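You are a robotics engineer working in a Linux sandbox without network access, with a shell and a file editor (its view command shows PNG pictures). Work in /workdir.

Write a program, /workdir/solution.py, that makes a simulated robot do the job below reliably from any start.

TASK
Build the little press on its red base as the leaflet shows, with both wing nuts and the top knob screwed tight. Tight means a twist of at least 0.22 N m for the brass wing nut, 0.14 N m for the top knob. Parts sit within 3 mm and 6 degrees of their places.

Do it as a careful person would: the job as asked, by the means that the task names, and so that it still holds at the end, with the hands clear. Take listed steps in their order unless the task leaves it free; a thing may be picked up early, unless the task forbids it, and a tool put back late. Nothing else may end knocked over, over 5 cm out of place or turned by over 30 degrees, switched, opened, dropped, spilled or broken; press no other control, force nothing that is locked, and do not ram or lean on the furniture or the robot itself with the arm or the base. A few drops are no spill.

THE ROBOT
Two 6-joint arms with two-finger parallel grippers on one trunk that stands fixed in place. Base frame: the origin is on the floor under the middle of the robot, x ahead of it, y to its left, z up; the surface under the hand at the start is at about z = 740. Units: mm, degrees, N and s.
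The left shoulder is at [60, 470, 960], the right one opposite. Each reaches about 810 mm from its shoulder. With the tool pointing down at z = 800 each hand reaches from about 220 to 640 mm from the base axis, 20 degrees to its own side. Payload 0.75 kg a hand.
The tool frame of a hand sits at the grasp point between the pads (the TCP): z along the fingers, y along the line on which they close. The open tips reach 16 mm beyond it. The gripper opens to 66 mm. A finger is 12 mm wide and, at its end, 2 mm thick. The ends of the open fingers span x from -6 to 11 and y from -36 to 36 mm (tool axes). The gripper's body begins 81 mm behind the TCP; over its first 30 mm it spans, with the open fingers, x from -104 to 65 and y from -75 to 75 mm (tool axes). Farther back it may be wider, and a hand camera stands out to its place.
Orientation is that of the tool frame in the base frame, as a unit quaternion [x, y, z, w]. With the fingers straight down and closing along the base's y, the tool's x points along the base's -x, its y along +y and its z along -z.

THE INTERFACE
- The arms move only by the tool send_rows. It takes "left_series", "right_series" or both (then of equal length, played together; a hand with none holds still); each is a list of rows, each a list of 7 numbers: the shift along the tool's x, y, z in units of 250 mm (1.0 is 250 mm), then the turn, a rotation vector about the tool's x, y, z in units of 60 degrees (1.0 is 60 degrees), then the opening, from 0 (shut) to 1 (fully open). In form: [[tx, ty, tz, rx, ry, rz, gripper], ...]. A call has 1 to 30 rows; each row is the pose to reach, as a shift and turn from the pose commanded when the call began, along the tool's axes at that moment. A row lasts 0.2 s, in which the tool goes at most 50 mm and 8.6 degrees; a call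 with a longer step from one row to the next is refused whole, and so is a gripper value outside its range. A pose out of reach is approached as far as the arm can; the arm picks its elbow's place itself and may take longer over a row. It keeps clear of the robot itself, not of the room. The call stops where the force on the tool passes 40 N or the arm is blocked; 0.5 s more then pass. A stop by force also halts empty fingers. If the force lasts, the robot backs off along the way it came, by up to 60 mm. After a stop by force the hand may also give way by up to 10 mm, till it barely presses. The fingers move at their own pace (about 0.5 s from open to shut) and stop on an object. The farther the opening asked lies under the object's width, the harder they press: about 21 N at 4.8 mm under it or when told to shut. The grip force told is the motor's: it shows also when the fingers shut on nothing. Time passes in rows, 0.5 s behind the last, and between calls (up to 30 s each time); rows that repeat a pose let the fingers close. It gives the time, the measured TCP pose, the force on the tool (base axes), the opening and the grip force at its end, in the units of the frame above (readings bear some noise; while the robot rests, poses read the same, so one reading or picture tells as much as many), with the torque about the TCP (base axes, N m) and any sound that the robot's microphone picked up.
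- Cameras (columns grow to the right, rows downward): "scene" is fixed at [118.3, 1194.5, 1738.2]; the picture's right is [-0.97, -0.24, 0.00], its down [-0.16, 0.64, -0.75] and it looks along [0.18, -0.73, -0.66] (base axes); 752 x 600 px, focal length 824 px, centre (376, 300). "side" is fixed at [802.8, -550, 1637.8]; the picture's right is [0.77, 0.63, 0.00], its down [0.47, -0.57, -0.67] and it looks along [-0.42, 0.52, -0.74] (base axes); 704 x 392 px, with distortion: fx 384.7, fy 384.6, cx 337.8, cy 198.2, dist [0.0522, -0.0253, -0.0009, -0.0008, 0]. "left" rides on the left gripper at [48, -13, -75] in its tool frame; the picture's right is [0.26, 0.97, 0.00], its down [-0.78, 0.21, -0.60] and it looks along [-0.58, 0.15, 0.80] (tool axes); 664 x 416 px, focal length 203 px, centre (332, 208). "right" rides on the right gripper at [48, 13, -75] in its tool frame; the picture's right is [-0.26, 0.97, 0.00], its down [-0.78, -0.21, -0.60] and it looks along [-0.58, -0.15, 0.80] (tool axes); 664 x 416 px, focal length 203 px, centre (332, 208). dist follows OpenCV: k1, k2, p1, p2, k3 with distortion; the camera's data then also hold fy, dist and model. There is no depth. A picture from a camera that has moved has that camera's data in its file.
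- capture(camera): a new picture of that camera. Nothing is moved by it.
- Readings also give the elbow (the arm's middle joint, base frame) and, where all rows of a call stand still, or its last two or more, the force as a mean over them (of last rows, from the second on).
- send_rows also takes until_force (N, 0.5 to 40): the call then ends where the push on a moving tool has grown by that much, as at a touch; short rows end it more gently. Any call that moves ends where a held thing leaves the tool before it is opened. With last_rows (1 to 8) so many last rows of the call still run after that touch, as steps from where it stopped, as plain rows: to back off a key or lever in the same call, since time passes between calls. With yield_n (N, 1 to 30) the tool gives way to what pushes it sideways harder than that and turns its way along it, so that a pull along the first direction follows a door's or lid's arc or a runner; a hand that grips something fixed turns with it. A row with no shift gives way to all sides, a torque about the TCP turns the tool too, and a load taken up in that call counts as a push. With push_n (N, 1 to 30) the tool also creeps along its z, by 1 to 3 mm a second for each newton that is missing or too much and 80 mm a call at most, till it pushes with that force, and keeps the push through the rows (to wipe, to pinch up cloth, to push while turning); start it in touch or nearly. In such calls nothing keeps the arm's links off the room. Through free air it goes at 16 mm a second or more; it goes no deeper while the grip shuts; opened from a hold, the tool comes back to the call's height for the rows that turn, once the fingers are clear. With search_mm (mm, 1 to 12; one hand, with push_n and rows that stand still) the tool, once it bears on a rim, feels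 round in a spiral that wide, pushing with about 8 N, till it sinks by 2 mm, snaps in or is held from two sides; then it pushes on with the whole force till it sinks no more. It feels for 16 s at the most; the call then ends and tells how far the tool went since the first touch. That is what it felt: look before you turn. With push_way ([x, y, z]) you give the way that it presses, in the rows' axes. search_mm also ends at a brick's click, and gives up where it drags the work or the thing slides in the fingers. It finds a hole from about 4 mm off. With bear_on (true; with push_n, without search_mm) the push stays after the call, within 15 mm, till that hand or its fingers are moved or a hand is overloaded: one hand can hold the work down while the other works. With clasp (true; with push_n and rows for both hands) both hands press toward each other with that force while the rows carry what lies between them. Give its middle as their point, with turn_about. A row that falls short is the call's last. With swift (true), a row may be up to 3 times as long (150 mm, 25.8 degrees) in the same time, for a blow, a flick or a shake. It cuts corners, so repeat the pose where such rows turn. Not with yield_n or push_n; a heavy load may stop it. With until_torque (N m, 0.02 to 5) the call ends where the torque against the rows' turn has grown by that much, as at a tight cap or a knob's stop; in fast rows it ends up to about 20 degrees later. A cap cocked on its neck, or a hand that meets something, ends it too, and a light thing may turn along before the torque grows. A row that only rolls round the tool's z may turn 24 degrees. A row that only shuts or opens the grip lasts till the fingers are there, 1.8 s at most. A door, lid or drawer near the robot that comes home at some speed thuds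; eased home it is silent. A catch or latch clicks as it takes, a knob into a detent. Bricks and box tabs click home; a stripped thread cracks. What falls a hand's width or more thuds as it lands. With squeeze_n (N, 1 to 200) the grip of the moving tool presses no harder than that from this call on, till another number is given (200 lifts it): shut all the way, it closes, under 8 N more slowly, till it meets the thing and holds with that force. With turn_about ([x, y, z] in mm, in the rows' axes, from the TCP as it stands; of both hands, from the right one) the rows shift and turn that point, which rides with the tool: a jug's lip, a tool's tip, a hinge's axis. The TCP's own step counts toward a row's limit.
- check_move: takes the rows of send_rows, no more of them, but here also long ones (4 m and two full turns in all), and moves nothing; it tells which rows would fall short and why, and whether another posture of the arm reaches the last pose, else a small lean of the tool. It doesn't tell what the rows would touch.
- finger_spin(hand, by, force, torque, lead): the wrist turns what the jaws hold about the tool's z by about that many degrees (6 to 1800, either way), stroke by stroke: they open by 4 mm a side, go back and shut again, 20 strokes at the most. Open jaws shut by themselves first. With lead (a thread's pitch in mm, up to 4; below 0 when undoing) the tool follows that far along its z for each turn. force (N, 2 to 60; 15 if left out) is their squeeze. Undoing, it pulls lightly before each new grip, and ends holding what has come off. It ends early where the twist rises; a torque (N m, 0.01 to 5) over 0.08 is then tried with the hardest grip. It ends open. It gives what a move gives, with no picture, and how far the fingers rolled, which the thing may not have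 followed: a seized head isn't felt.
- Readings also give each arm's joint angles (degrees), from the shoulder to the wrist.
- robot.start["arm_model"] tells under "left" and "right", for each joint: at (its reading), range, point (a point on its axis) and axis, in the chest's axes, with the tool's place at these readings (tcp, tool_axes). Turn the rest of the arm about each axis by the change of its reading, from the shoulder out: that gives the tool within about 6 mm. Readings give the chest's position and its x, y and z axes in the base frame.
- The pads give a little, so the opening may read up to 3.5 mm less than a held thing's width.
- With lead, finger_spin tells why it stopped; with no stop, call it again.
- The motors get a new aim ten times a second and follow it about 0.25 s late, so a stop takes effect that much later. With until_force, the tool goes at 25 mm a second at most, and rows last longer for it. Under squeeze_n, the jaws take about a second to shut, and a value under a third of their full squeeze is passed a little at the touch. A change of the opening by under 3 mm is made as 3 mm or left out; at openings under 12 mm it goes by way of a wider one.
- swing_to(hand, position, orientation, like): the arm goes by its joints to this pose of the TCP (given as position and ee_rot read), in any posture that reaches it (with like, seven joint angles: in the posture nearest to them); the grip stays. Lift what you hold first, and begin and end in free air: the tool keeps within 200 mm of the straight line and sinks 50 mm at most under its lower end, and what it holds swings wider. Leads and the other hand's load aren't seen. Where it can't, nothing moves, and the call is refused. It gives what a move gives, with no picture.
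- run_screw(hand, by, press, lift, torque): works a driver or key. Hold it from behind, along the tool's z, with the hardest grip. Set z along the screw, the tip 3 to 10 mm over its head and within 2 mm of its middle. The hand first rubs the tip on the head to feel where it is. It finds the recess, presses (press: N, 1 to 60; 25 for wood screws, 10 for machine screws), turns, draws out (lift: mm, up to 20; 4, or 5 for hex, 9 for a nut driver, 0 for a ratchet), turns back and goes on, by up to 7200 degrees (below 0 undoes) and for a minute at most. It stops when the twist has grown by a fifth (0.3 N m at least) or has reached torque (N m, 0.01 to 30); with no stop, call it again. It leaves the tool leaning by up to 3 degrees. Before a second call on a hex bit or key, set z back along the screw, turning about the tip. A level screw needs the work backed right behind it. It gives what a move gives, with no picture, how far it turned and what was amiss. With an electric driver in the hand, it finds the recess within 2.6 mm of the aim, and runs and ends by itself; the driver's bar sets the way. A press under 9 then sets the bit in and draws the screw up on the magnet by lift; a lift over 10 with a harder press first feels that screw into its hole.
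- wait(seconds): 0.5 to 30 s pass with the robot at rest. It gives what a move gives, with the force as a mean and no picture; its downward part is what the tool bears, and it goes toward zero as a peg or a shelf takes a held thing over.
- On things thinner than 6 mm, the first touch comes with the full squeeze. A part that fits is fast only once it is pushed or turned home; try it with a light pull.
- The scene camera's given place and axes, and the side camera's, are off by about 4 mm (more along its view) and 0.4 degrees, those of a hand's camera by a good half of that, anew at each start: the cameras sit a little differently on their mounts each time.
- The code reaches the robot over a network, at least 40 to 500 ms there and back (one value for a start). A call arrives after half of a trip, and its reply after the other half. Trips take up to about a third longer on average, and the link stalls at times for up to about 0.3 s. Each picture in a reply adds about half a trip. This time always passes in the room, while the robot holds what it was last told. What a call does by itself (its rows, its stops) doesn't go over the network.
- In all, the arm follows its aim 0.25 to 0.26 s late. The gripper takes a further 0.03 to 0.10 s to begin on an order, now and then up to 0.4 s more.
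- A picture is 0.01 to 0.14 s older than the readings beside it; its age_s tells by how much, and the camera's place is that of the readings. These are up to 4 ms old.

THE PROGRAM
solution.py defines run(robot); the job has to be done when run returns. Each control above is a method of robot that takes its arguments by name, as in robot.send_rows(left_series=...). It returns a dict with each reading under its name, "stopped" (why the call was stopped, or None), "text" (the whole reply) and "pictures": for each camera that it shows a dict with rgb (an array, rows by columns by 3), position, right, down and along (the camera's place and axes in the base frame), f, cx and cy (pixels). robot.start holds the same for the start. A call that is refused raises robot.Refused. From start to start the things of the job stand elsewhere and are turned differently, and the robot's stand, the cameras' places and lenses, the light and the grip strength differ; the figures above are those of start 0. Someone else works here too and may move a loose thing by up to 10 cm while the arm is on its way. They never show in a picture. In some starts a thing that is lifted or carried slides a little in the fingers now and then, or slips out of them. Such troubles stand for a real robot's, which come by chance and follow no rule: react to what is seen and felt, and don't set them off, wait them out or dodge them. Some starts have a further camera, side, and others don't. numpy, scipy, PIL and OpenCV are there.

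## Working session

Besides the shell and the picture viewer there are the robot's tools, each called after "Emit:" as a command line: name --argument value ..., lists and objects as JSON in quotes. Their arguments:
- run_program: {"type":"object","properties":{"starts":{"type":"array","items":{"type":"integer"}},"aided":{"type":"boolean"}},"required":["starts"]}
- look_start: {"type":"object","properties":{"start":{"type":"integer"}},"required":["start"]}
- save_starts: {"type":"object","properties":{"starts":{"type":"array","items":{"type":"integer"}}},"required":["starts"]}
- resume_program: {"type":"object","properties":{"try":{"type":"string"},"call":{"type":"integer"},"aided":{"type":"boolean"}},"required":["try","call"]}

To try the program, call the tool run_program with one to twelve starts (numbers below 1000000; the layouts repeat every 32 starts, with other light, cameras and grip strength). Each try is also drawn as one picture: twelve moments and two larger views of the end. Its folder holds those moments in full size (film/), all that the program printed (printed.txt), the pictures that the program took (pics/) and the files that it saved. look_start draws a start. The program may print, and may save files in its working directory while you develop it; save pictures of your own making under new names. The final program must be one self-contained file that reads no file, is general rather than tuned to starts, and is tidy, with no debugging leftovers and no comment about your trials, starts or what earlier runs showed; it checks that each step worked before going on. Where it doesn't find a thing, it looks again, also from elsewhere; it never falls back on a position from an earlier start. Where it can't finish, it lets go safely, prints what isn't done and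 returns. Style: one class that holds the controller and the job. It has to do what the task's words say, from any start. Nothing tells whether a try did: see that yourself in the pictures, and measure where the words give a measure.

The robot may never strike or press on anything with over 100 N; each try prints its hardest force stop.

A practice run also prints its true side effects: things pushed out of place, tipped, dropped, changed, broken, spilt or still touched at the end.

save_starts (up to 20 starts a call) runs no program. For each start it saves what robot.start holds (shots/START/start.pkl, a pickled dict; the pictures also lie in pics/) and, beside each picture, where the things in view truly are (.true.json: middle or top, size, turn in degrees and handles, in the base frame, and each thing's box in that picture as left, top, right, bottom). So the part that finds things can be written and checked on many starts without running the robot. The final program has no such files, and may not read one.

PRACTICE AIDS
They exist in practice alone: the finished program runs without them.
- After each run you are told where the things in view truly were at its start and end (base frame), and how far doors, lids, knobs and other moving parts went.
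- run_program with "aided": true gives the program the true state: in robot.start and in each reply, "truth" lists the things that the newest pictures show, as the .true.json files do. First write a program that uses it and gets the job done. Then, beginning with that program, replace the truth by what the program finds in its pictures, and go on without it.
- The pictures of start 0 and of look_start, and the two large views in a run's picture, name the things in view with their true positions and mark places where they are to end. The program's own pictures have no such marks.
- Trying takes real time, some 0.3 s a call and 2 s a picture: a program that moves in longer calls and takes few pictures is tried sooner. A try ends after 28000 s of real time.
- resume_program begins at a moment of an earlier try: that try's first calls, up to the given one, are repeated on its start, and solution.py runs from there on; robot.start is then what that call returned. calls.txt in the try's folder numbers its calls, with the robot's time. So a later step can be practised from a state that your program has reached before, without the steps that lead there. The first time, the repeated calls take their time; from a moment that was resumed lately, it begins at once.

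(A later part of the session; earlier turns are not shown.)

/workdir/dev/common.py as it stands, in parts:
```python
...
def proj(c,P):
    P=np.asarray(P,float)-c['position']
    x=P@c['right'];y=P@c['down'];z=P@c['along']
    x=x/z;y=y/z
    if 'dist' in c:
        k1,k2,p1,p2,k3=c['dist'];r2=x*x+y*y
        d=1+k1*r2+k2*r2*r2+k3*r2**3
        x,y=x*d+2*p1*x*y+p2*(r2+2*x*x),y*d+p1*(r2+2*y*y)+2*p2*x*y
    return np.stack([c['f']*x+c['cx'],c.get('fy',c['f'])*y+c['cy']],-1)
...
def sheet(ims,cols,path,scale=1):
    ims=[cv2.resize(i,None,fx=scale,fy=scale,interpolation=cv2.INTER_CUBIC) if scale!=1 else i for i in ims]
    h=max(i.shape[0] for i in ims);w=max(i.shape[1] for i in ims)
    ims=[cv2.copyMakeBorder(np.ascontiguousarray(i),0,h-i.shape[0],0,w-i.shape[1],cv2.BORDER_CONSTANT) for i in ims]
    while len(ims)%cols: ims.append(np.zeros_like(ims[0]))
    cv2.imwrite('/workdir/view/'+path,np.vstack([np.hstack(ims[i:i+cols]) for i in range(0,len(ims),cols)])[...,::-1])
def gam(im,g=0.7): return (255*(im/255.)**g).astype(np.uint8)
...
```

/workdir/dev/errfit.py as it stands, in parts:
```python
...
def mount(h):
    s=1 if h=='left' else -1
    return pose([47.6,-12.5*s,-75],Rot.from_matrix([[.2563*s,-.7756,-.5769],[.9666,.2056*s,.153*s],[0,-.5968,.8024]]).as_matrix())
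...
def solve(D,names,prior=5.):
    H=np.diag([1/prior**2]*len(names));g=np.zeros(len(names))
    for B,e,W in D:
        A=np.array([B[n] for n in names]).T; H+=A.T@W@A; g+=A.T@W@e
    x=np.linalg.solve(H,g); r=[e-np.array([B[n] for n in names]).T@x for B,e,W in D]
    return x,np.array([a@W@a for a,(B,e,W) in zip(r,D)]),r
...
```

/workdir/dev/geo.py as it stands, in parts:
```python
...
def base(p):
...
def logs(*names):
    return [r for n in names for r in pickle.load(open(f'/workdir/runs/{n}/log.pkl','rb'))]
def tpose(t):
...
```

View /workdir/view/a.png

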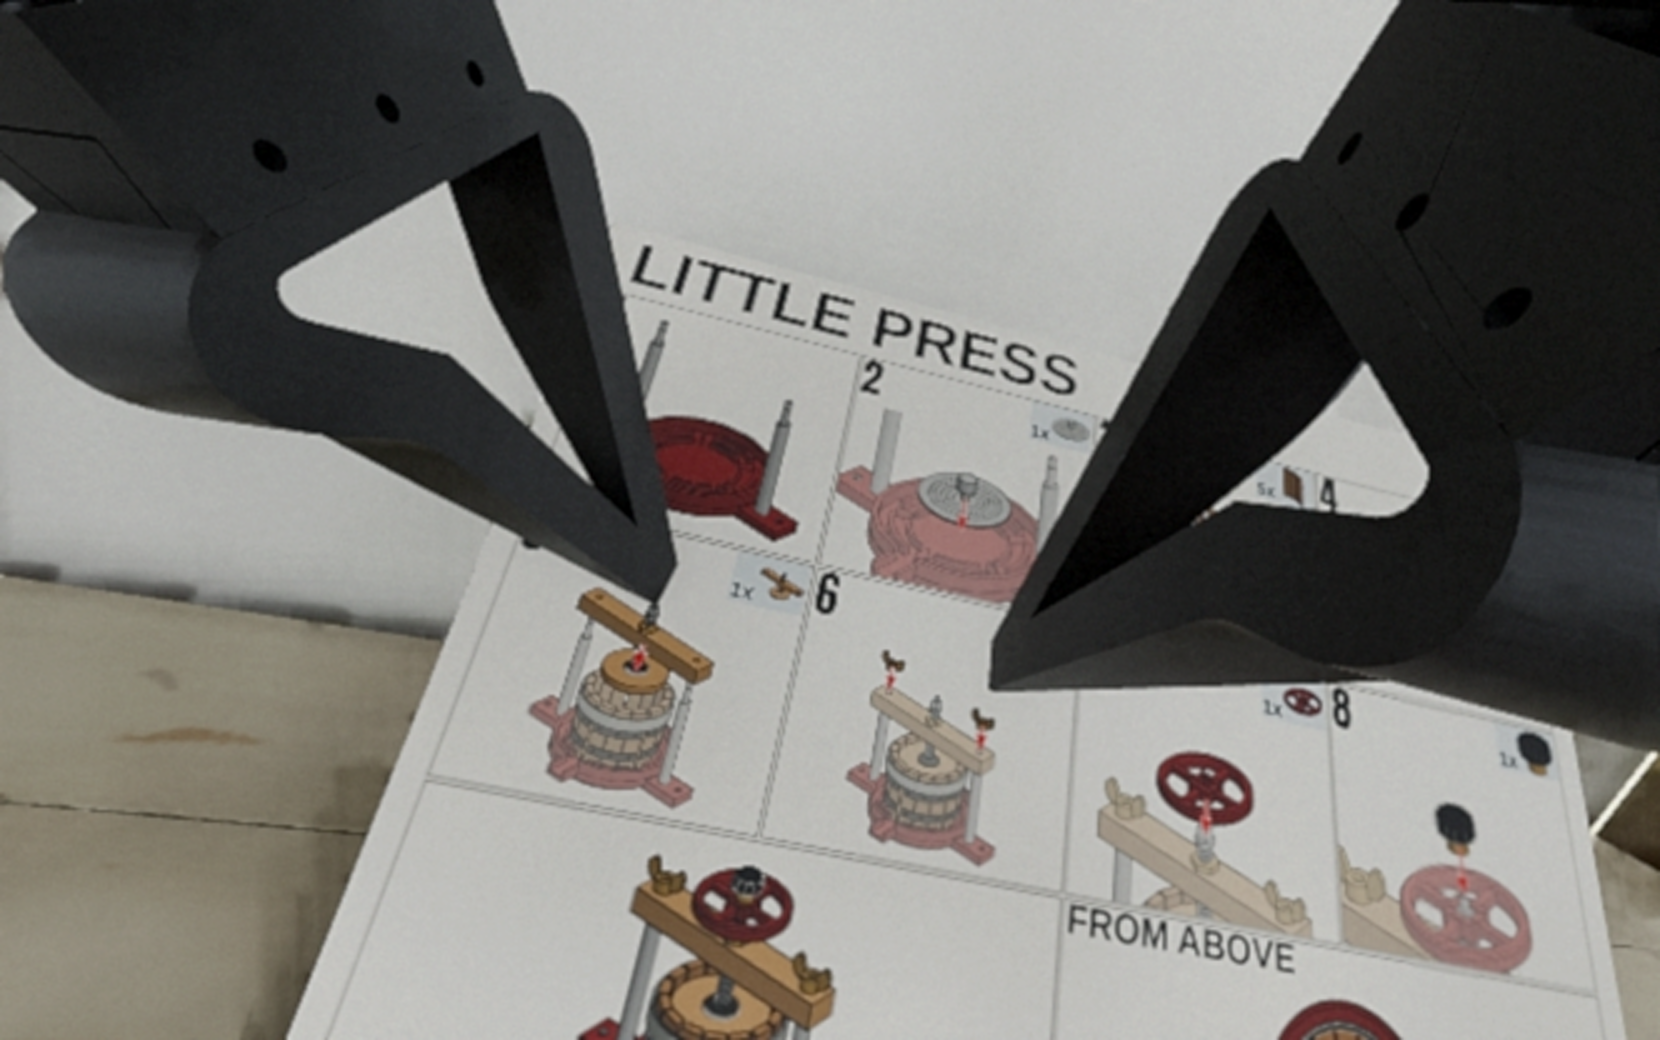

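```bash
mkdir -p /workdir/dev/src; cd /workdir/dev/src; cat > 10_head.py <<'EOF'
"""Builds the little press on its red base.

Each arm is calibrated against the base with its hand camera. Every part is found
by its colours, measured by fitting a model of it to the edges in a picture, carried
(by way of the table where one grip cannot do it) and guided home by sight.
Lengths are in mm and angles in degrees; a pose is a 4 x 4 matrix.
"""
from types import SimpleNamespace

import cv2
import numpy as np
from scipy.optimize import least_squares
from scipy.spatial import ConvexHull
from scipy.spatial.transform import Rotation

X, Y, Z = range(3)
TABLE_Z = 740.0


# ------------------------------------------------------------------ poses

def shift(x=0.0, y=0.0, z=0.0):
    offset = np.stack(np.broadcast_arrays(x, y, z), -1)
    pose = np.tile(np.eye(4), offset.shape[:-1] + (1, 1))
    pose[..., :3, 3] = offset
    return pose


def turn(axis, degrees):
    angle = np.radians(degrees)
    i, j = (axis + 1) % 3, (axis + 2) % 3
    pose = np.tile(np.eye(4), np.shape(angle) + (1, 1))
    pose[..., i, i] = pose[..., j, j] = np.cos(angle)
    pose[..., j, i] = np.sin(angle)
    pose[..., i, j] = -np.sin(angle)
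    return pose


def inverse(pose):
    return np.linalg.inv(pose)


def apply(pose, points):
    return np.asarray(points, float) @ np.swapaxes(pose[..., :3, :3], -1, -2) + (
        pose[:3, 3] if pose.ndim == 2 else pose[..., None, :3, 3])


def from_twist(twist):
    """The pose for a shift and a rotation vector."""
    pose = shift(*twist[:3])
    pose[:3, :3] = Rotation.from_rotvec(twist[3:], degrees=True).as_matrix()
    return pose


def to_twist(pose):
    spin = Rotation.from_matrix(pose[..., :3, :3]).as_rotvec(degrees=True)
    return np.concatenate([pose[..., :3, 3], spin], -1)


def from_axes(position, axes):
    pose = shift(*position)
    pose[:3, :3] = Rotation.from_matrix(np.transpose(axes)).as_matrix()
    return pose


def carry_over(pose):
    """The matrix that takes twists from the frame at pose into the frame it is given in."""
    axes = pose[:3, :3]
    lever = np.radians(np.cross(pose[:3, 3], axes.T).T)
    return np.block([[axes, lever], [np.zeros((3, 3)), axes]])


def spread(*sigmas):
    return np.diag(np.square(np.array(sigmas, float)))


def yaw_of(pose):
    return np.degrees(np.arctan2(pose[1, 0], pose[0, 0]))


def tilt_of(pose):
    return np.degrees(np.arccos(np.clip(pose[..., 2, 2], -1, 1)))


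def wrap(degrees, period=360):
    return (degrees + period / 2) % period - period / 2


# ------------------------------------------------------------------ the arms

DOWN = turn(Y, 180)
UPPER_ARM = shift(60, 0, 300)
FOREARM = shift(z=300)
HAND = shift(z=200)
FULL_GAP = 66.0
FINGERTIP = np.array([3.6, 0.0, 16.0])
JOINT_LOW = np.array([-120, -95, 26, -120, 14, -170])
JOINT_HIGH = np.array([120, 66, 165, 120, 121, 170])


def link_poses(joints):
    """Upper arm, forearm and tool, seen from the shoulder."""
    waist, shoulder, elbow, twist, pitch, roll = np.moveaxis(joints, -1, 0)
    upper = turn(Z, waist) @ turn(Y, shoulder)
    fore = upper @ UPPER_ARM @ turn(Y, elbow)
    return upper, fore, fore @ FOREARM @ turn(Z, twist) @ turn(Y, pitch) @ turn(Z, roll) @ HAND


def forward(joints):
    return link_poses(joints)[2]


def backward(tool):
    """The joint angles for tool poses seen from the shoulder; NaN where out of reach."""
    x, y, z = np.moveaxis((tool @ inverse(HAND))[..., :3, 3], -1, 0)
    upper, fore = np.linalg.norm(UPPER_ARM[:3, 3]), FOREARM[2, 3]
    span = np.sqrt(x * x + y * y + z * z)
    line = np.degrees(np.arctan2(np.hypot(x, y), z))
    with np.errstate(invalid='ignore'):
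        above = np.degrees(np.arccos((upper ** 2 + span ** 2 - fore ** 2) / (2 * upper * span)))
        below = np.degrees(np.arccos((fore ** 2 + span ** 2 - upper ** 2) / (2 * fore * span)))
    waist = np.degrees(np.arctan2(y, x))
    shoulder = line - above - np.degrees(np.arctan2(UPPER_ARM[0, 3], UPPER_ARM[2, 3]))
    wrist = turn(Y, -line - below) @ turn(Z, -waist) @ tool
    twist = np.degrees(np.arctan2(wrist[..., 1, 2], wrist[..., 0, 2]))
    roll = np.degrees(np.arctan2(wrist[..., 2, 1], -wrist[..., 2, 0]))
    return np.stack([waist, shoulder, line + below - shoulder, twist, tilt_of(wrist), roll], -1)


def room_in_joints(joints):
    """Degrees left to the nearest joint limit; below zero where the posture is not to be had."""
    room = np.minimum(joints - JOINT_LOW, JOINT_HIGH - joints).min(-1)
    return np.nan_to_num(room, nan=-99.0)


def joint_play(joints):
    """By how much each motor's aim leads its joint: the middle and half the width of that band."""
    upper, fore, tool = link_poses(joints)
    elbow, wrist = fore[:3, 3], (fore @ FOREARM)[:3, 3]
    weights = [(0.7 * elbow, 7.8), ((elbow + wrist) / 2, 9.8), (0.6 * wrist + 0.4 * tool[:3, 3], 9.8)]
    pitch_axis = (fore @ turn(Z, joints[3]))[:3, Y]
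    hinges = [(0, np.zeros(3), upper[:3, Y]), (1, elbow, upper[:3, Y]),
              (2, wrist, fore[:3, Z]), (2, wrist, pitch_axis)]
    load = np.zeros(6)
    load[1:5] = [sum(np.cross(at - pivot, (0, 0, -weight)) @ axis for at, weight in weights[first:]) / 1000
                 for first, pivot, axis in hinges]
    middle = -np.array([0, 0.12, 0.11, 0.9, 0.3, 0]) * load
    half = np.array([0.13, 0.15, 0.1, 0.13, 0.25, 0.12]) + np.array([0, 0.07, 0.1, 0.3, 0.1, 0]) * np.abs(load)
    return middle, half


EOF
cat > 20_shapes.py <<'EOF'
# ------------------------------------------------------------------ models of the things

GROUND, RED, SHADE, WOOD, BRASS, BLACK, STEEL, FINGER = range(8)
PAINTS = np.array([[1, 1, 1], [.85, .28, .33], [.36, .07, .09], [1.05, .74, .55],
                   [.9, .66, .18], [.25, .27, .32], [1, 1, 1.15], [.3, .3, .36]])
OPPONENT = np.array([[.4, .45, .15], [1.3, -1.3, 0], [.7, .7, -1.4]], np.float32)


def box(x0, x1, y0, y1, z0, z1):
    return np.array([[x, y, z] for x in (x0, x1) for y in (y0, y1) for z in (z0, z1)], float)


def lathe(profile, sides=24, x=0.0, y=0.0):
    angles = np.arange(sides) * 2 * np.pi / sides
    return np.array([[x + r * np.cos(a), y + r * np.sin(a), z] for r, z in profile for a in angles])


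def rod(radius, z0, z1, sides=20, x=0.0, y=0.0):
    return lathe([(radius, z0), (radius, z1)], sides, x, y)


def arc(r0, r1, z0, z1, first, last, count):
    section = box(r0, r1, 0, 0, z0, z1)[[0, 1, 4, 5]]
    cuts = apply(turn(Z, np.linspace(first, last, count + 1)), section)
    return [np.vstack(pair) for pair in zip(cuts, cuts[1:])]


def make_shape(pieces, step=2.0):
    """A body of convex pieces, each (corners, paint) or (corners, top paint, side paint).

    Holds the planes of the faces, for casting rays, and points along the edges, for fitting.
    """
    planes, first, paint, samples = [], [], [], []
    for number, (corners, *paints) in enumerate(pieces):
        hull = ConvexHull(corners)
        alike = (np.abs(hull.equations[:, None] - hull.equations) * [1, 1, 1, .02]).max(2) < 2e-3
        faces, face_of = np.unique(alike.argmax(1), return_inverse=True)
        face_of = face_of + len(planes)
        first.append(len(planes))
        planes += list(hull.equations[faces])
        paint += [paints[0] if plane[2] > .5 else paints[-1] for plane in hull.equations[faces]]
        for a, neighbours in enumerate(hull.neighbors):
            for opposite, b in enumerate(neighbours):
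                if a < b and face_of[a] != face_of[b]:
                    start, end = corners[np.delete(hull.simplices[a], opposite)]
                    length = np.linalg.norm(end - start)
                    count = max(1, round(length / step))
                    samples += [[*(start + (end - start) * (k + .5) / count), *(end - start) / length,
                                 face_of[a], face_of[b], number] for k in range(count)]
    samples, planes = np.array(samples), np.array(planes, np.float32)
    faces = samples[:, 6:8].astype(int)
    return SimpleNamespace(
        pieces=[piece[0] for piece in pieces], corners=np.vstack([piece[0] for piece in pieces]),
        planes=planes, first=np.array(first), paint=np.array(paint),
        owner=np.repeat(np.arange(len(first)), np.diff(first + [len(planes)])),
        points=samples[:, :3], along=samples[:, 3:6], faces=faces, piece=samples[:, 8].astype(int),
        sharp=(planes[faces[:, 0], :3] * planes[faces[:, 1], :3]).sum(1) < .88)


FLOOR_Z = 12.0
POST_Y = 88.0
STAVE_RADIUS = 50.0


def base_pieces():
    red = arc(69.5, 74.9, FLOOR_Z, 26.2, -172.5, 172.5, 16)
    for slot in range(0, 360, 72):
        red += arc(40.7, 44.7, FLOOR_Z, 19.3, slot - 26.2, slot + 26.2, 6)
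        red += arc(55.1, 60.5, FLOOR_Z, 21.5, slot - 26.2, slot + 26.2, 6)
    steel = []
    for side in (-1, 1):
        red += [box(-15.7, 15.7, side * 65, side * 120.2, 0, 10),
                box(-97.5, -68.5, side * 9.2, side * 12.5, FLOOR_Z, 22.2)]
        steel += [rod(7, 10, 123.7, 16, y=side * POST_Y),
                  lathe([(3.3, 123.7), (3.3, 153), (1.8, 155)], 16, y=side * POST_Y)]
    return ([(piece, RED, SHADE) for piece in red] + [(piece, STEEL) for piece in steel]
            + [(rod(72.4, 0, FLOOR_Z, 32), SHADE), (box(-97.5, -68.5, -12.5, 12.5, 10, FLOOR_Z), SHADE)])


def stave_pieces():
    pieces = [(apply(turn(Z, angle), box(46.3, 54.3, -8.8, 8.8, 0, 80)), WOOD) for angle in (-22, 0, 22)]
    for z0, z1 in ((17.3, 24.6), (47, 57.6)):
        pieces += [(piece, BLACK) for piece in arc(53.5, 58, z0, z1, -31, 31, 8)]
    return [(corners - (STAVE_RADIUS, 0, 0), paint) for corners, paint in pieces]


def beam_pieces():
    holes = [(rod(4, 70.5, 71.55, 16, x=x), BLACK) for x in (-POST_Y, POST_Y)]
    return holes + [(rod(43.3, 0, 11.5, 32), WOOD), (box(-105, 105, -16, 16, 50.3, 71.5), WOOD),
                    (rod(14.8, 11.5, 17.6), BLACK), (rod(6.5, 17.6, 90, 16), STEEL),
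                    (rod(11, 71.5, 73), BRASS), (rod(8.7, 90, 92.5), STEEL),
                    (box(-4.7, 4.7, -4.7, 4.7, 92.5, 106), STEEL), (rod(2.5, 106, 115, 12), STEEL)]


def wheel_pieces():
    pieces = arc(37.1, 45, 0, 11.1, 0, 360, 24)
    for quarter in turn(Z, np.arange(4) * 90):
        pieces += [apply(quarter, box(5, 12, -12, 12, 0, 11.1)), apply(quarter, box(12, 38, -2.8, 2.8, 2.8, 8))]
    return [(piece, RED) for piece in pieces]


def nut_pieces():
    wing = [(7.3, 1), (16.6, 6.5), (20.3, 11.4), (20.8, 18.2), (17.3, 22.3), (12.6, 21.6), (8, 15.2)]
    return [(rod(8.5, 0, 11.3), BRASS)] + [
        (np.array([[side * x, y, z] for x, z in wing for y in (-1.5, 1.5)]), BRASS) for side in (-1, 1)]


def finger_pieces(gap):
    root = [(18.7, y, -34.9) for y in (7.1, 24.6)]
    wedge = ([(x, y, 16.2) for x in (-1.25, 8.5) for y in (0, 1.6)] + root
             + [(-26.1, y, -52.6) for y in (7, 23)] + [(x, y, -57.5) for x in (-22.7, 20.5) for y in (7.2, 24)])
    knuckle = root + [(17.8 + 9.9 * np.cos(a), y, -49.3 + 9.9 * np.sin(a))
                      for a in np.radians(np.arange(-90, 60, 20)) for y in (7.1, 26)]
    pieces = np.array(wedge), np.array(knuckle), box(-18.5, 20.5, 7.7, 23.7, -80, -57)
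    return [((piece + (0, gap / 2, 0)) * (1, side, 1), FINGER) for side in (1, -1) for piece in pieces]


SHAPES = {
    'base': make_shape(base_pieces(), 2.5),
    'plate': make_shape([(rod(40, 0, 2, 40), STEEL), (rod(4, 2, 12, 16), STEEL), (rod(7.7, 12, 26), STEEL)], 1.5),
    'stave': make_shape(stave_pieces()),
    'hoop': make_shape([(piece, STEEL) for piece in arc(56.5, 59.7, 0, 16, 0, 360, 40)], 3),
    'beam': make_shape(beam_pieces()),
    'nut': make_shape(nut_pieces(), 1.0),
    'wheel': make_shape(wheel_pieces()),
    'knob': make_shape([(rod(13, 11.5, 22, 24), BLACK), (rod(7, 0, 11.5, 16), BRASS)], 1.0),
}


EOF
cat > 30_vision.py <<'EOF'
# ------------------------------------------------------------------ measuring in pictures

def make_view(picture, pose):
    """A picture freed of distortion and colour cast, taken by a camera at pose."""
    rgb, focal = picture['rgb'], picture['f']
    centre = np.array([picture['cx'], picture['cy']]) - 0.5
    if picture.get('dist') is not None:
        lens, plain = (np.array([[focal, 0, centre[0]], [0, fy, centre[1]], [0, 0, 1]])
                       for fy in (picture.get('fy', focal), focal))
        rgb = cv2.undistort(rgb, lens, np.array(picture['dist']), None, plain)
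    view = SimpleNamespace(rgb=rgb, focal=focal, centre=centre, size=np.array(rgb.shape[1::-1]), pose=pose,
                           hidden=np.zeros(rgb.shape[:2], np.uint8))
    x, y = np.mgrid[260:640:8, -600:600:8].reshape(2, -1)
    pixels, seen = pixels_of(view, apply(inverse(pose), np.c_[x, y, np.full(x.shape, TABLE_Z)]))
    colours = pick_pixels(rgb, pixels[seen]).astype(float)
    colours = colours[(colours.min(1) > 55) & (colours.min(1) > 0.6 * colours.max(1))]
    white = np.median(colours, 0) if len(colours) > 10 else np.array([150, 148, 132])
    view.tones = (rgb / white).astype(np.float32) @ OPPONENT.T
    return view


def project(view, points):
    return points[..., :2] / np.maximum(points[..., 2:], 1) * view.focal + view.centre


def pick_pixels(image, pixels):
    column, row = np.moveaxis(np.clip(pixels.round(), 0, np.array(image.shape[1::-1]) - 1).astype(int), -1, 0)
    return image[row, column]


def pixels_of(view, points):
    """Where points of the camera's frame lie in the picture, and which of them do so clear of the fingers."""
    pixels = project(view, points)
    inside = (points[..., 2] > 15) & ((pixels >= 2) & (pixels < view.size - 3)).all(-1)
    return pixels, inside & (pick_pixels(view.hidden, pixels) == 0)


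def hide_fingers(view, mount, gap):
    for corners, _ in finger_pieces(gap):
        outline = project(view, apply(inverse(mount), corners)).round().astype(np.int32)
        cv2.fillConvexPoly(view.hidden, cv2.convexHull(outline), 1)
    view.hidden = cv2.dilate(view.hidden, np.ones((5, 5), np.uint8))


def cast_rays(shape, eye, rays):
    """How far each ray runs till it meets the shape, and the face that it meets."""
    height = (shape.planes[:, :3] @ eye + shape.planes[:, 3]).astype(np.float32)[:, None]
    depth, face = np.full(len(rays), np.inf), np.zeros(len(rays), int)
    for start in range(0, len(rays), 500):
        some = slice(start, start + 500)
        slope = shape.planes[:, :3] @ rays[some].T.astype(np.float32)
        slope[slope == 0] = 1e-9
        crossing = -height / slope
        entering = np.where(slope < 0, crossing, -np.inf)
        enter = np.maximum.reduceat(entering, shape.first)
        leave = np.minimum.reduceat(np.where(slope > 0, crossing, np.inf), shape.first)
        enter[(enter > leave) | (enter < 0)] = np.inf
        depth[some] = enter.min(0)
        face[some] = np.where(shape.owner[:, None] == enter.argmin(0), entering, -np.inf).argmax(0)
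    return depth, face


def trace(view, bodies, pixels):
    """What the pixels would show of bodies, a list of (shape, pose seen from the camera)."""
    count = len(pixels)
    rays = np.c_[(pixels - view.centre) / view.focal, np.ones(count)]
    hit = SimpleNamespace(depth=np.full(count, 1e6), paint=np.full(count, GROUND), normal=np.zeros((count, 3)),
                          body=np.full(count, -1), piece=np.full(count, -1))
    for number, (shape, pose) in enumerate(bodies):
        corners = project(view, apply(pose, shape.corners))
        near = np.flatnonzero(((pixels >= corners.min(0)) & (pixels <= corners.max(0))).all(1))
        depth, face = cast_rays(shape, inverse(pose)[:3, 3], rays[near] @ pose[:3, :3])
        front = depth < hit.depth[near]
        near, face = near[front], face[front]
        hit.depth[near], hit.paint[near], hit.body[near] = depth[front], shape.paint[face], number
        hit.normal[near], hit.piece[near] = shape.planes[face, :3] @ pose[:3, :3].T, shape.owner[face]
    return hit


def expected_edges(view, shape, pose, others, most=1200):
    """The edge points of a shape that should show, with their directions and changes of colour."""
    facing = (shape.planes[:, :3] @ inverse(pose)[:3, 3] + shape.planes[:, 3] > 0)[shape.faces].sum(1)
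    index = np.flatnonzero((facing == 1) | ((facing == 2) & shape.sharp))
    index = index[pixels_of(view, apply(pose, shape.points[index]))[1]]
    index = index[np.linspace(0, len(index) - 1, min(most, len(index))).astype(int)]
    points = apply(pose, shape.points[index])
    pixels, depth = project(view, points), points[:, 2]
    along = project(view, points + 0.1 * shape.along[index] @ pose[:3, :3].T) - pixels
    length = np.linalg.norm(along, axis=1) + 1e-12
    across = along[:, ::-1] * (1, -1) / length[:, None]
    hit = trace(view, [(shape, pose), *others], np.vstack([pixels - across / 2, pixels + across / 2]))
    far, paint, body, piece = (np.reshape(a, (2, -1)) for a in (hit.depth, hit.paint, hit.body, hit.piece))
    normal = hit.normal.reshape(2, -1, 3)
    slack, stretch = 1 + 2.5 * depth / view.focal, length * 10 * depth / view.focal
    keep = ((body == 0) & (piece == shape.piece[index])).any(0) & (far.min(0) > depth - slack) & (stretch > 0.3)
    keep &= (paint[0] != paint[1]) | ((normal[0] * normal[1]).sum(1) < 0.85) | (np.ptp(far, axis=0) > slack + 2)
    keep &= (paint != SHADE).any(0)
    change = (PAINTS[paint[1]] - PAINTS[paint[0]]) @ OPPONENT.T
    change[(paint == STEEL).any(0)] = 0
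    change /= np.linalg.norm(change, axis=1)[:, None] + 1e-9
    weight = np.where(paint[0] != paint[1], 1, 0.4) * np.minimum(1, stretch)
    return SimpleNamespace(points=points[keep], pixels=pixels[keep], across=across[keep],
                           change=change[keep], weight=weight[keep])


def edge_strength(edges, slopes):
    """How well colour slopes (per edge point, in the last but one axis) match what is expected."""
    return np.where(edges.change.any(1), (slopes * edges.change).sum(-1), np.linalg.norm(slopes, axis=-1))


def find_edges(view, edges, reach):
    """How far across each expected edge the real one lies, in pixels, and how plain it is."""
    steps = np.arange(-reach - 1, reach + 1.01, 0.5)
    line = edges.pixels + edges.across * steps[:, None, None]
    beside = edges.across[:, ::-1] * (-1, 1)
    tones = sum(cv2.remap(view.tones, (line + k * beside).astype(np.float32), None, cv2.INTER_CUBIC,
                          borderMode=cv2.BORDER_REPLICATE) for k in (-1, 0, 1)) / 3
    strength = edge_strength(edges, tones[2:] - tones[:-2])
    before, here, after, steps = strength[:-2], strength[1:-1], strength[2:], steps[2:-2]
    peak = (here >= after) & (here > before) & (here > 0.015) & (pick_pixels(view.hidden, line[2:-2]) == 0)
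    merit = peak * np.sqrt(np.abs(here)) * np.exp(-0.5 * (steps[:, None] / (0.7 * reach)) ** 2)
    best = merit.argmax(0), np.arange(merit.shape[1])
    before, here, after = before[best], here[best], after[best]
    fine = 0.25 * np.clip((before - after) / np.minimum(before - 2 * here + after, -1e-9), -1, 1)
    return steps[best[0]] + fine, peak[best] * here ** 2 / (here ** 2 + 0.06 ** 2)


def edge_slopes(view, edges, pose):
    """By how many pixels each edge moves across itself per twist of the shape in its own frame."""
    points, depth = edges.points, edges.points[:, 2:]
    pull = np.c_[edges.across, -(edges.across * points[:, :2]).sum(1, keepdims=True) / depth] * view.focal / depth
    return np.c_[pull @ pose[:3, :3], np.radians(np.cross(points - pose[:3, 3], pull)) @ pose[:3, :3]]


def best_slide(view, edges, slides):
    """Of the given shifts in the camera's frame, the one that lays the edges best on the picture's."""
    some = np.linspace(0, len(edges.weight) - 1, min(200, len(edges.weight))).astype(int)
    edges = SimpleNamespace(**{name: values[some] for name, values in vars(edges).items()})
    smooth = cv2.GaussianBlur(view.tones, (0, 0), 1.0)
    pixels = project(view, edges.points + slides[:, None]).astype(np.float32)
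    slopes = sum(cv2.remap(cv2.Sobel(smooth, -1, 1 - k, k) / 8, pixels, None, cv2.INTER_NEAREST)
                 * edges.across[:, k:k + 1].astype(np.float32) for k in (0, 1))
    merit = np.tanh(edge_strength(edges, slopes) / 0.08) * (pick_pixels(view.hidden, pixels) == 0)
    return slides[(merit @ edges.weight).argmax()]


def fit_shape(view, shape, guess, doubt, others=(), search=0.0, reaches=(5, 3, 2, 2)):
    """Fits a shape to a picture, from a guess with covariance doubt (for twists in the shape's frame).

    All poses are in the base frame. The guess is first slid by up to search mm across the line of sight.
    """
    from_base = inverse(view.pose)
    others = [(other, from_base @ pose) for other, pose in others]
    guess = pose = from_base @ guess
    fit = SimpleNamespace(pose=view.pose @ guess, quality=0.0, weight=0.0, knowledge=np.zeros((6, 6)))
    edges = expected_edges(view, shape, pose, others)
    if search and len(edges.weight) >= 8:
        middle = edges.points.mean(0)
        steps = np.arange(-search, search + 0.01, max(search / 18, 1.2 * middle[2] / view.focal))
        pose = shift(*best_slide(view, edges, np.stack(np.meshgrid(steps, steps), -1).reshape(-1, 2)
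                                 @ np.linalg.svd(middle[None])[2][1:])) @ pose
        edges = expected_edges(view, shape, pose, others)
    prior = inverse(doubt)
    for number, reach in enumerate(reaches):
        if number:
            edges = expected_edges(view, shape, pose, others)
        if len(edges.weight) < 8:
            return fit
        offsets, plainness = find_edges(view, edges, reach)
        slopes, home, step = edge_slopes(view, edges, pose), to_twist(inverse(pose) @ guess), np.zeros(6)
        for _ in range(6):
            weight = edges.weight * plainness / (1 + ((offsets - slopes @ step) / (0.3 * reach)) ** 2) ** 2
            knowledge = slopes.T @ (slopes * weight[:, None])
            step = np.linalg.solve(knowledge + prior, slopes.T @ (weight * offsets) + prior @ home)
        pose = pose @ from_twist(step)
    agreement = plainness * np.exp(-0.5 * ((offsets - slopes @ step) / 0.7) ** 2)
    fit.pose, fit.knowledge, fit.weight = view.pose @ pose, knowledge, edges.weight.sum()
    fit.quality = agreement @ edges.weight / fit.weight
    return fit


def fit_mount(picture, mount, gap):
    """Where the hand camera truly sits on the tool, from the look of the fingers."""
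    view = make_view(picture, from_axes(picture['position'], [picture[a] for a in ('right', 'down', 'along')]))
    view.pose = mount
    fingers = make_shape(finger_pieces(gap), 1.5)
    edges = expected_edges(view, fingers, inverse(mount), ())
    edges.weight = edges.weight * edges.change.any(1)
    slide = best_slide(view, edges, np.mgrid[-6:6.1:0.6, -6:6.1:0.6, -6:6.1:0.8].reshape(3, -1).T)
    lever = carry_over(mount)
    fit = fit_shape(view, fingers, shift(*mount[:3, :3] @ slide), lever @ spread(2, 2, 2, .1, .1, .1) @ lever.T,
                    reaches=(6, 4, 3, 2, 2))
    return inverse(fit.pose) @ mount, fit.quality


EOF
cat > ../build.sh <<'EOF'
#!/bin/bash
cat /workdir/dev/src/*.py > /workdir/dev/press.py
EOF
chmod +x ../build.sh; ../build.sh; cd ..; cat > dbg.py <<'EOF'
import pickle, glob, time, json
import press
from press import *
from common import load, truth, sheet, gam, plot
np.set_printoptions(suppress=True,linewidth=200,precision=2)
def logs(*names): return [r for n in names for r in pickle.load(open(f'/workdir/runs/{n}/log.pkl','rb'))]
def campose(p): return from_axes(p['position'],[p[a] for a in('right','down','along')])
def nominal_mount(h):
    s=1 if h=='left' else -1
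    return from_axes([47.6,-12.5*s,-75],np.array([[.2563*s,-.7756,-.5769],[.9666,.2056*s,.153*s],[0,-.5968,.8024]]).T)
def overlay(view,items,others=(),scale=3,crop=None,pad=12,g=.7,text=None):
    B=inverse(view.pose); items=[(s,B@T) for s,T in items]; others=[(s,B@T) for s,T in others]
    pts=[expected_edges(view,sh,T,[o for o in items if o[1] is not T]+others,most=4000).pixels for sh,T in items]; u=np.vstack(pts) if pts else np.zeros((0,2))
    if crop is None: crop=np.r_[np.maximum(u.min(0)-pad,0),np.minimum(u.max(0)+pad,view.size)].astype(int) if len(u) else (0,0,*view.size)
    crop=np.array(crop)
    im=gam(view.rgb[crop[1]:crop[3],crop[0]:crop[2]],g)
    if scale>20: scale=scale/max(im.shape[:2])
    im=cv2.resize(im,None,fx=scale,fy=scale,interpolation=cv2.INTER_CUBIC)
    for k,p in enumerate(pts):
        for q in (p-crop[:2]+.5)*scale-.5: cv2.circle(im,(int(q[0]*4),int(q[1]*4)),4,[(0,255,0),(0,255,255),(0,90,255),(255,0,255)][k%4],-1,cv2.LINE_AA,2)
    if text: cv2.putText(im,text,(4,14),0,.5,(255,255,255),3); cv2.putText(im,text,(4,14),0,.5,(0,0,200),1)
    return im
EOF
cat > t11.py <<'EOF'
from dbg import *
ims=[];A=[]
for i in range(20):
    s=load(i)
    for h in('left','right'):
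        t=time.time(); p=s['pictures'][h]; M,q=fit_mount(p,nominal_mount(h),s[h+'_finger_gap']); x=to_twist(inverse(nominal_mount(h))@M); A.append(x); print(i,h,x,round(q,2),round(time.time()-t,2))
        v=make_view(p,campose(p)); v.pose=M
        ims.append((q,overlay(v,[(make_shape(finger_pieces(66)),np.eye(4))],scale=.95,crop=[0,100,664,416],g=.5,text=f'{i}{h}')))
ims.sort(key=lambda a:a[0]); sheet([a[1] for a in ims[:12]],3,'a.png'); print(np.mean(A,0),np.std(A,0))
EOF
python3 t11.py
```

```text
0 left [-0.93  2.42 -0.04 -0.    0.01 -0.09] 0.59 0.4
0 right [-1.93  0.56  0.91 -0.   -0.02 -0.07] 0.52 0.29
1 left [ 1.95 -1.65  0.45  0.02 -0.03  0.02] 0.58 0.29
1 right [-2.06  0.15  3.95 -0.01  0.   -0.15] 0.59 0.28
2 left [ 0.75 -0.86  3.98  0.02  0.03 -0.07] 0.57 0.29
2 right [ 0.86 -0.23  3.81 -0.02  0.01 -0.03] 0.54 0.3
3 left [ 1.51  0.55 -1.47 -0.05 -0.02 -0.02] 0.59 0.33
3 right [ 2.38 -0.7  -0.1   0.   -0.01  0.09] 0.58 0.29
4 left [ 2.24 -1.41 -2.62  0.04  0.02  0.05] 0.61 0.3
4 right [-1.61  1.66  3.84  0.    0.02  0.02] 0.53 0.3
5 left [-1.82 -0.26  3.01 -0.03 -0.02  0.1 ] 0.57 0.29
5 right [ 1.56 -0.49 -2.94 -0.04  0.03 -0.1 ] 0.53 0.29
6 left [-1.06 -1.72 -5.35  0.06  0.01 -0.02] 0.58 0.3
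6 right [-1.13  1.93 -2.42  0.02  0.    0.03] 0.52 0.29
7 left [ 1.52 -1.76  2.87  0.02  0.02 -0.07] 0.57 0.29
7 right [ 2.95  1.8   3.07 -0.    0.05  0.01] 0.53 0.29
8 left [-0.69  2.58  2.83 -0.04  0.03  0.1 ] 0.59 0.29
8 right [-1.16 -1.51 -2.41  0.   -0.06  0.02] 0.61 0.3
9 left [ 0.83 -0.33  0.59  0.02  0.07  0.  ] 0.57 0.29
9 right [-1.46  0.02  2.74 -0.09 -0.   -0.08] 0.54 0.39
10 left [ 0.34 -1.45  0.83  0.06  0.05 -0.  ] 0.55 0.29
10 right [-1.03  0.18  0.83 -0.05  0.02 -0.1 ] 0.57 0.29
11 left [-1.28 -0.33 -0.31 -0.03  0.01  0.03] 0.6 0.3
11 right [ 0.81  0.29 -1.74  0.01 -0.    0.21] 0.58 0.29
12 left [ 0.21 -2.08  1.08 -0.04 -0.03  0.12] 0.57 0.29
12 right [ 0.56 -0.02 -2.87  0.01 -0.02  0.1 ] 0.59 0.34
13 left [-1.72 -3.54 -0.66  0.04  0.05  0.  ] 0.58 0.29
13 right [2.9  0.   0.58 0.02 0.   0.04] 0.56 0.29
14 left [-3.54 -1.13 -1.41  0.07  0.03 -0.09] 0.55 0.29
14 right [ 2.55 -2.04  0.78  0.01 -0.05  0.05] 0.53 0.26
15 left [-1.11  0.43 -3.84 -0.01  0.01  0.03] 0.61 0.24
15 right [ 0.15  0.33 -5.44  0.   -0.06  0.  ] 0.56 0.22
16 left [-0.05  1.27 -3.16  0.01  0.01 -0.01] 0.61 0.22
16 right [ 0.28  1.55  1.44 -0.06 -0.04 -0.08] 0.56 0.22
17 left [ 0.8   1.04 -0.16  0.07  0.01 -0.02] 0.56 0.22
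17 right [-0.24 -3.55 -1.77 -0.04 -0.   -0.03] 0.57 0.22
18 left [-0.4  -1.22 -0.53 -0.01 -0.07 -0.02] 0.6 0.22
18 right [ 0.92 -0.29  2.95  0.01  0.    0.02] 0.56 0.22
19 left [-0.87  0.27 -1.84  0.01 -0.03  0.08] 0.58 0.26
19 right [ 0.84 -1.25 -2.11  0.01 -0.04 -0.04] 0.59 0.22
[ 0.07 -0.27 -0.07 -0.   -0.    0.  ] [1.52 1.42 2.53 0.04 0.03 0.07]
```

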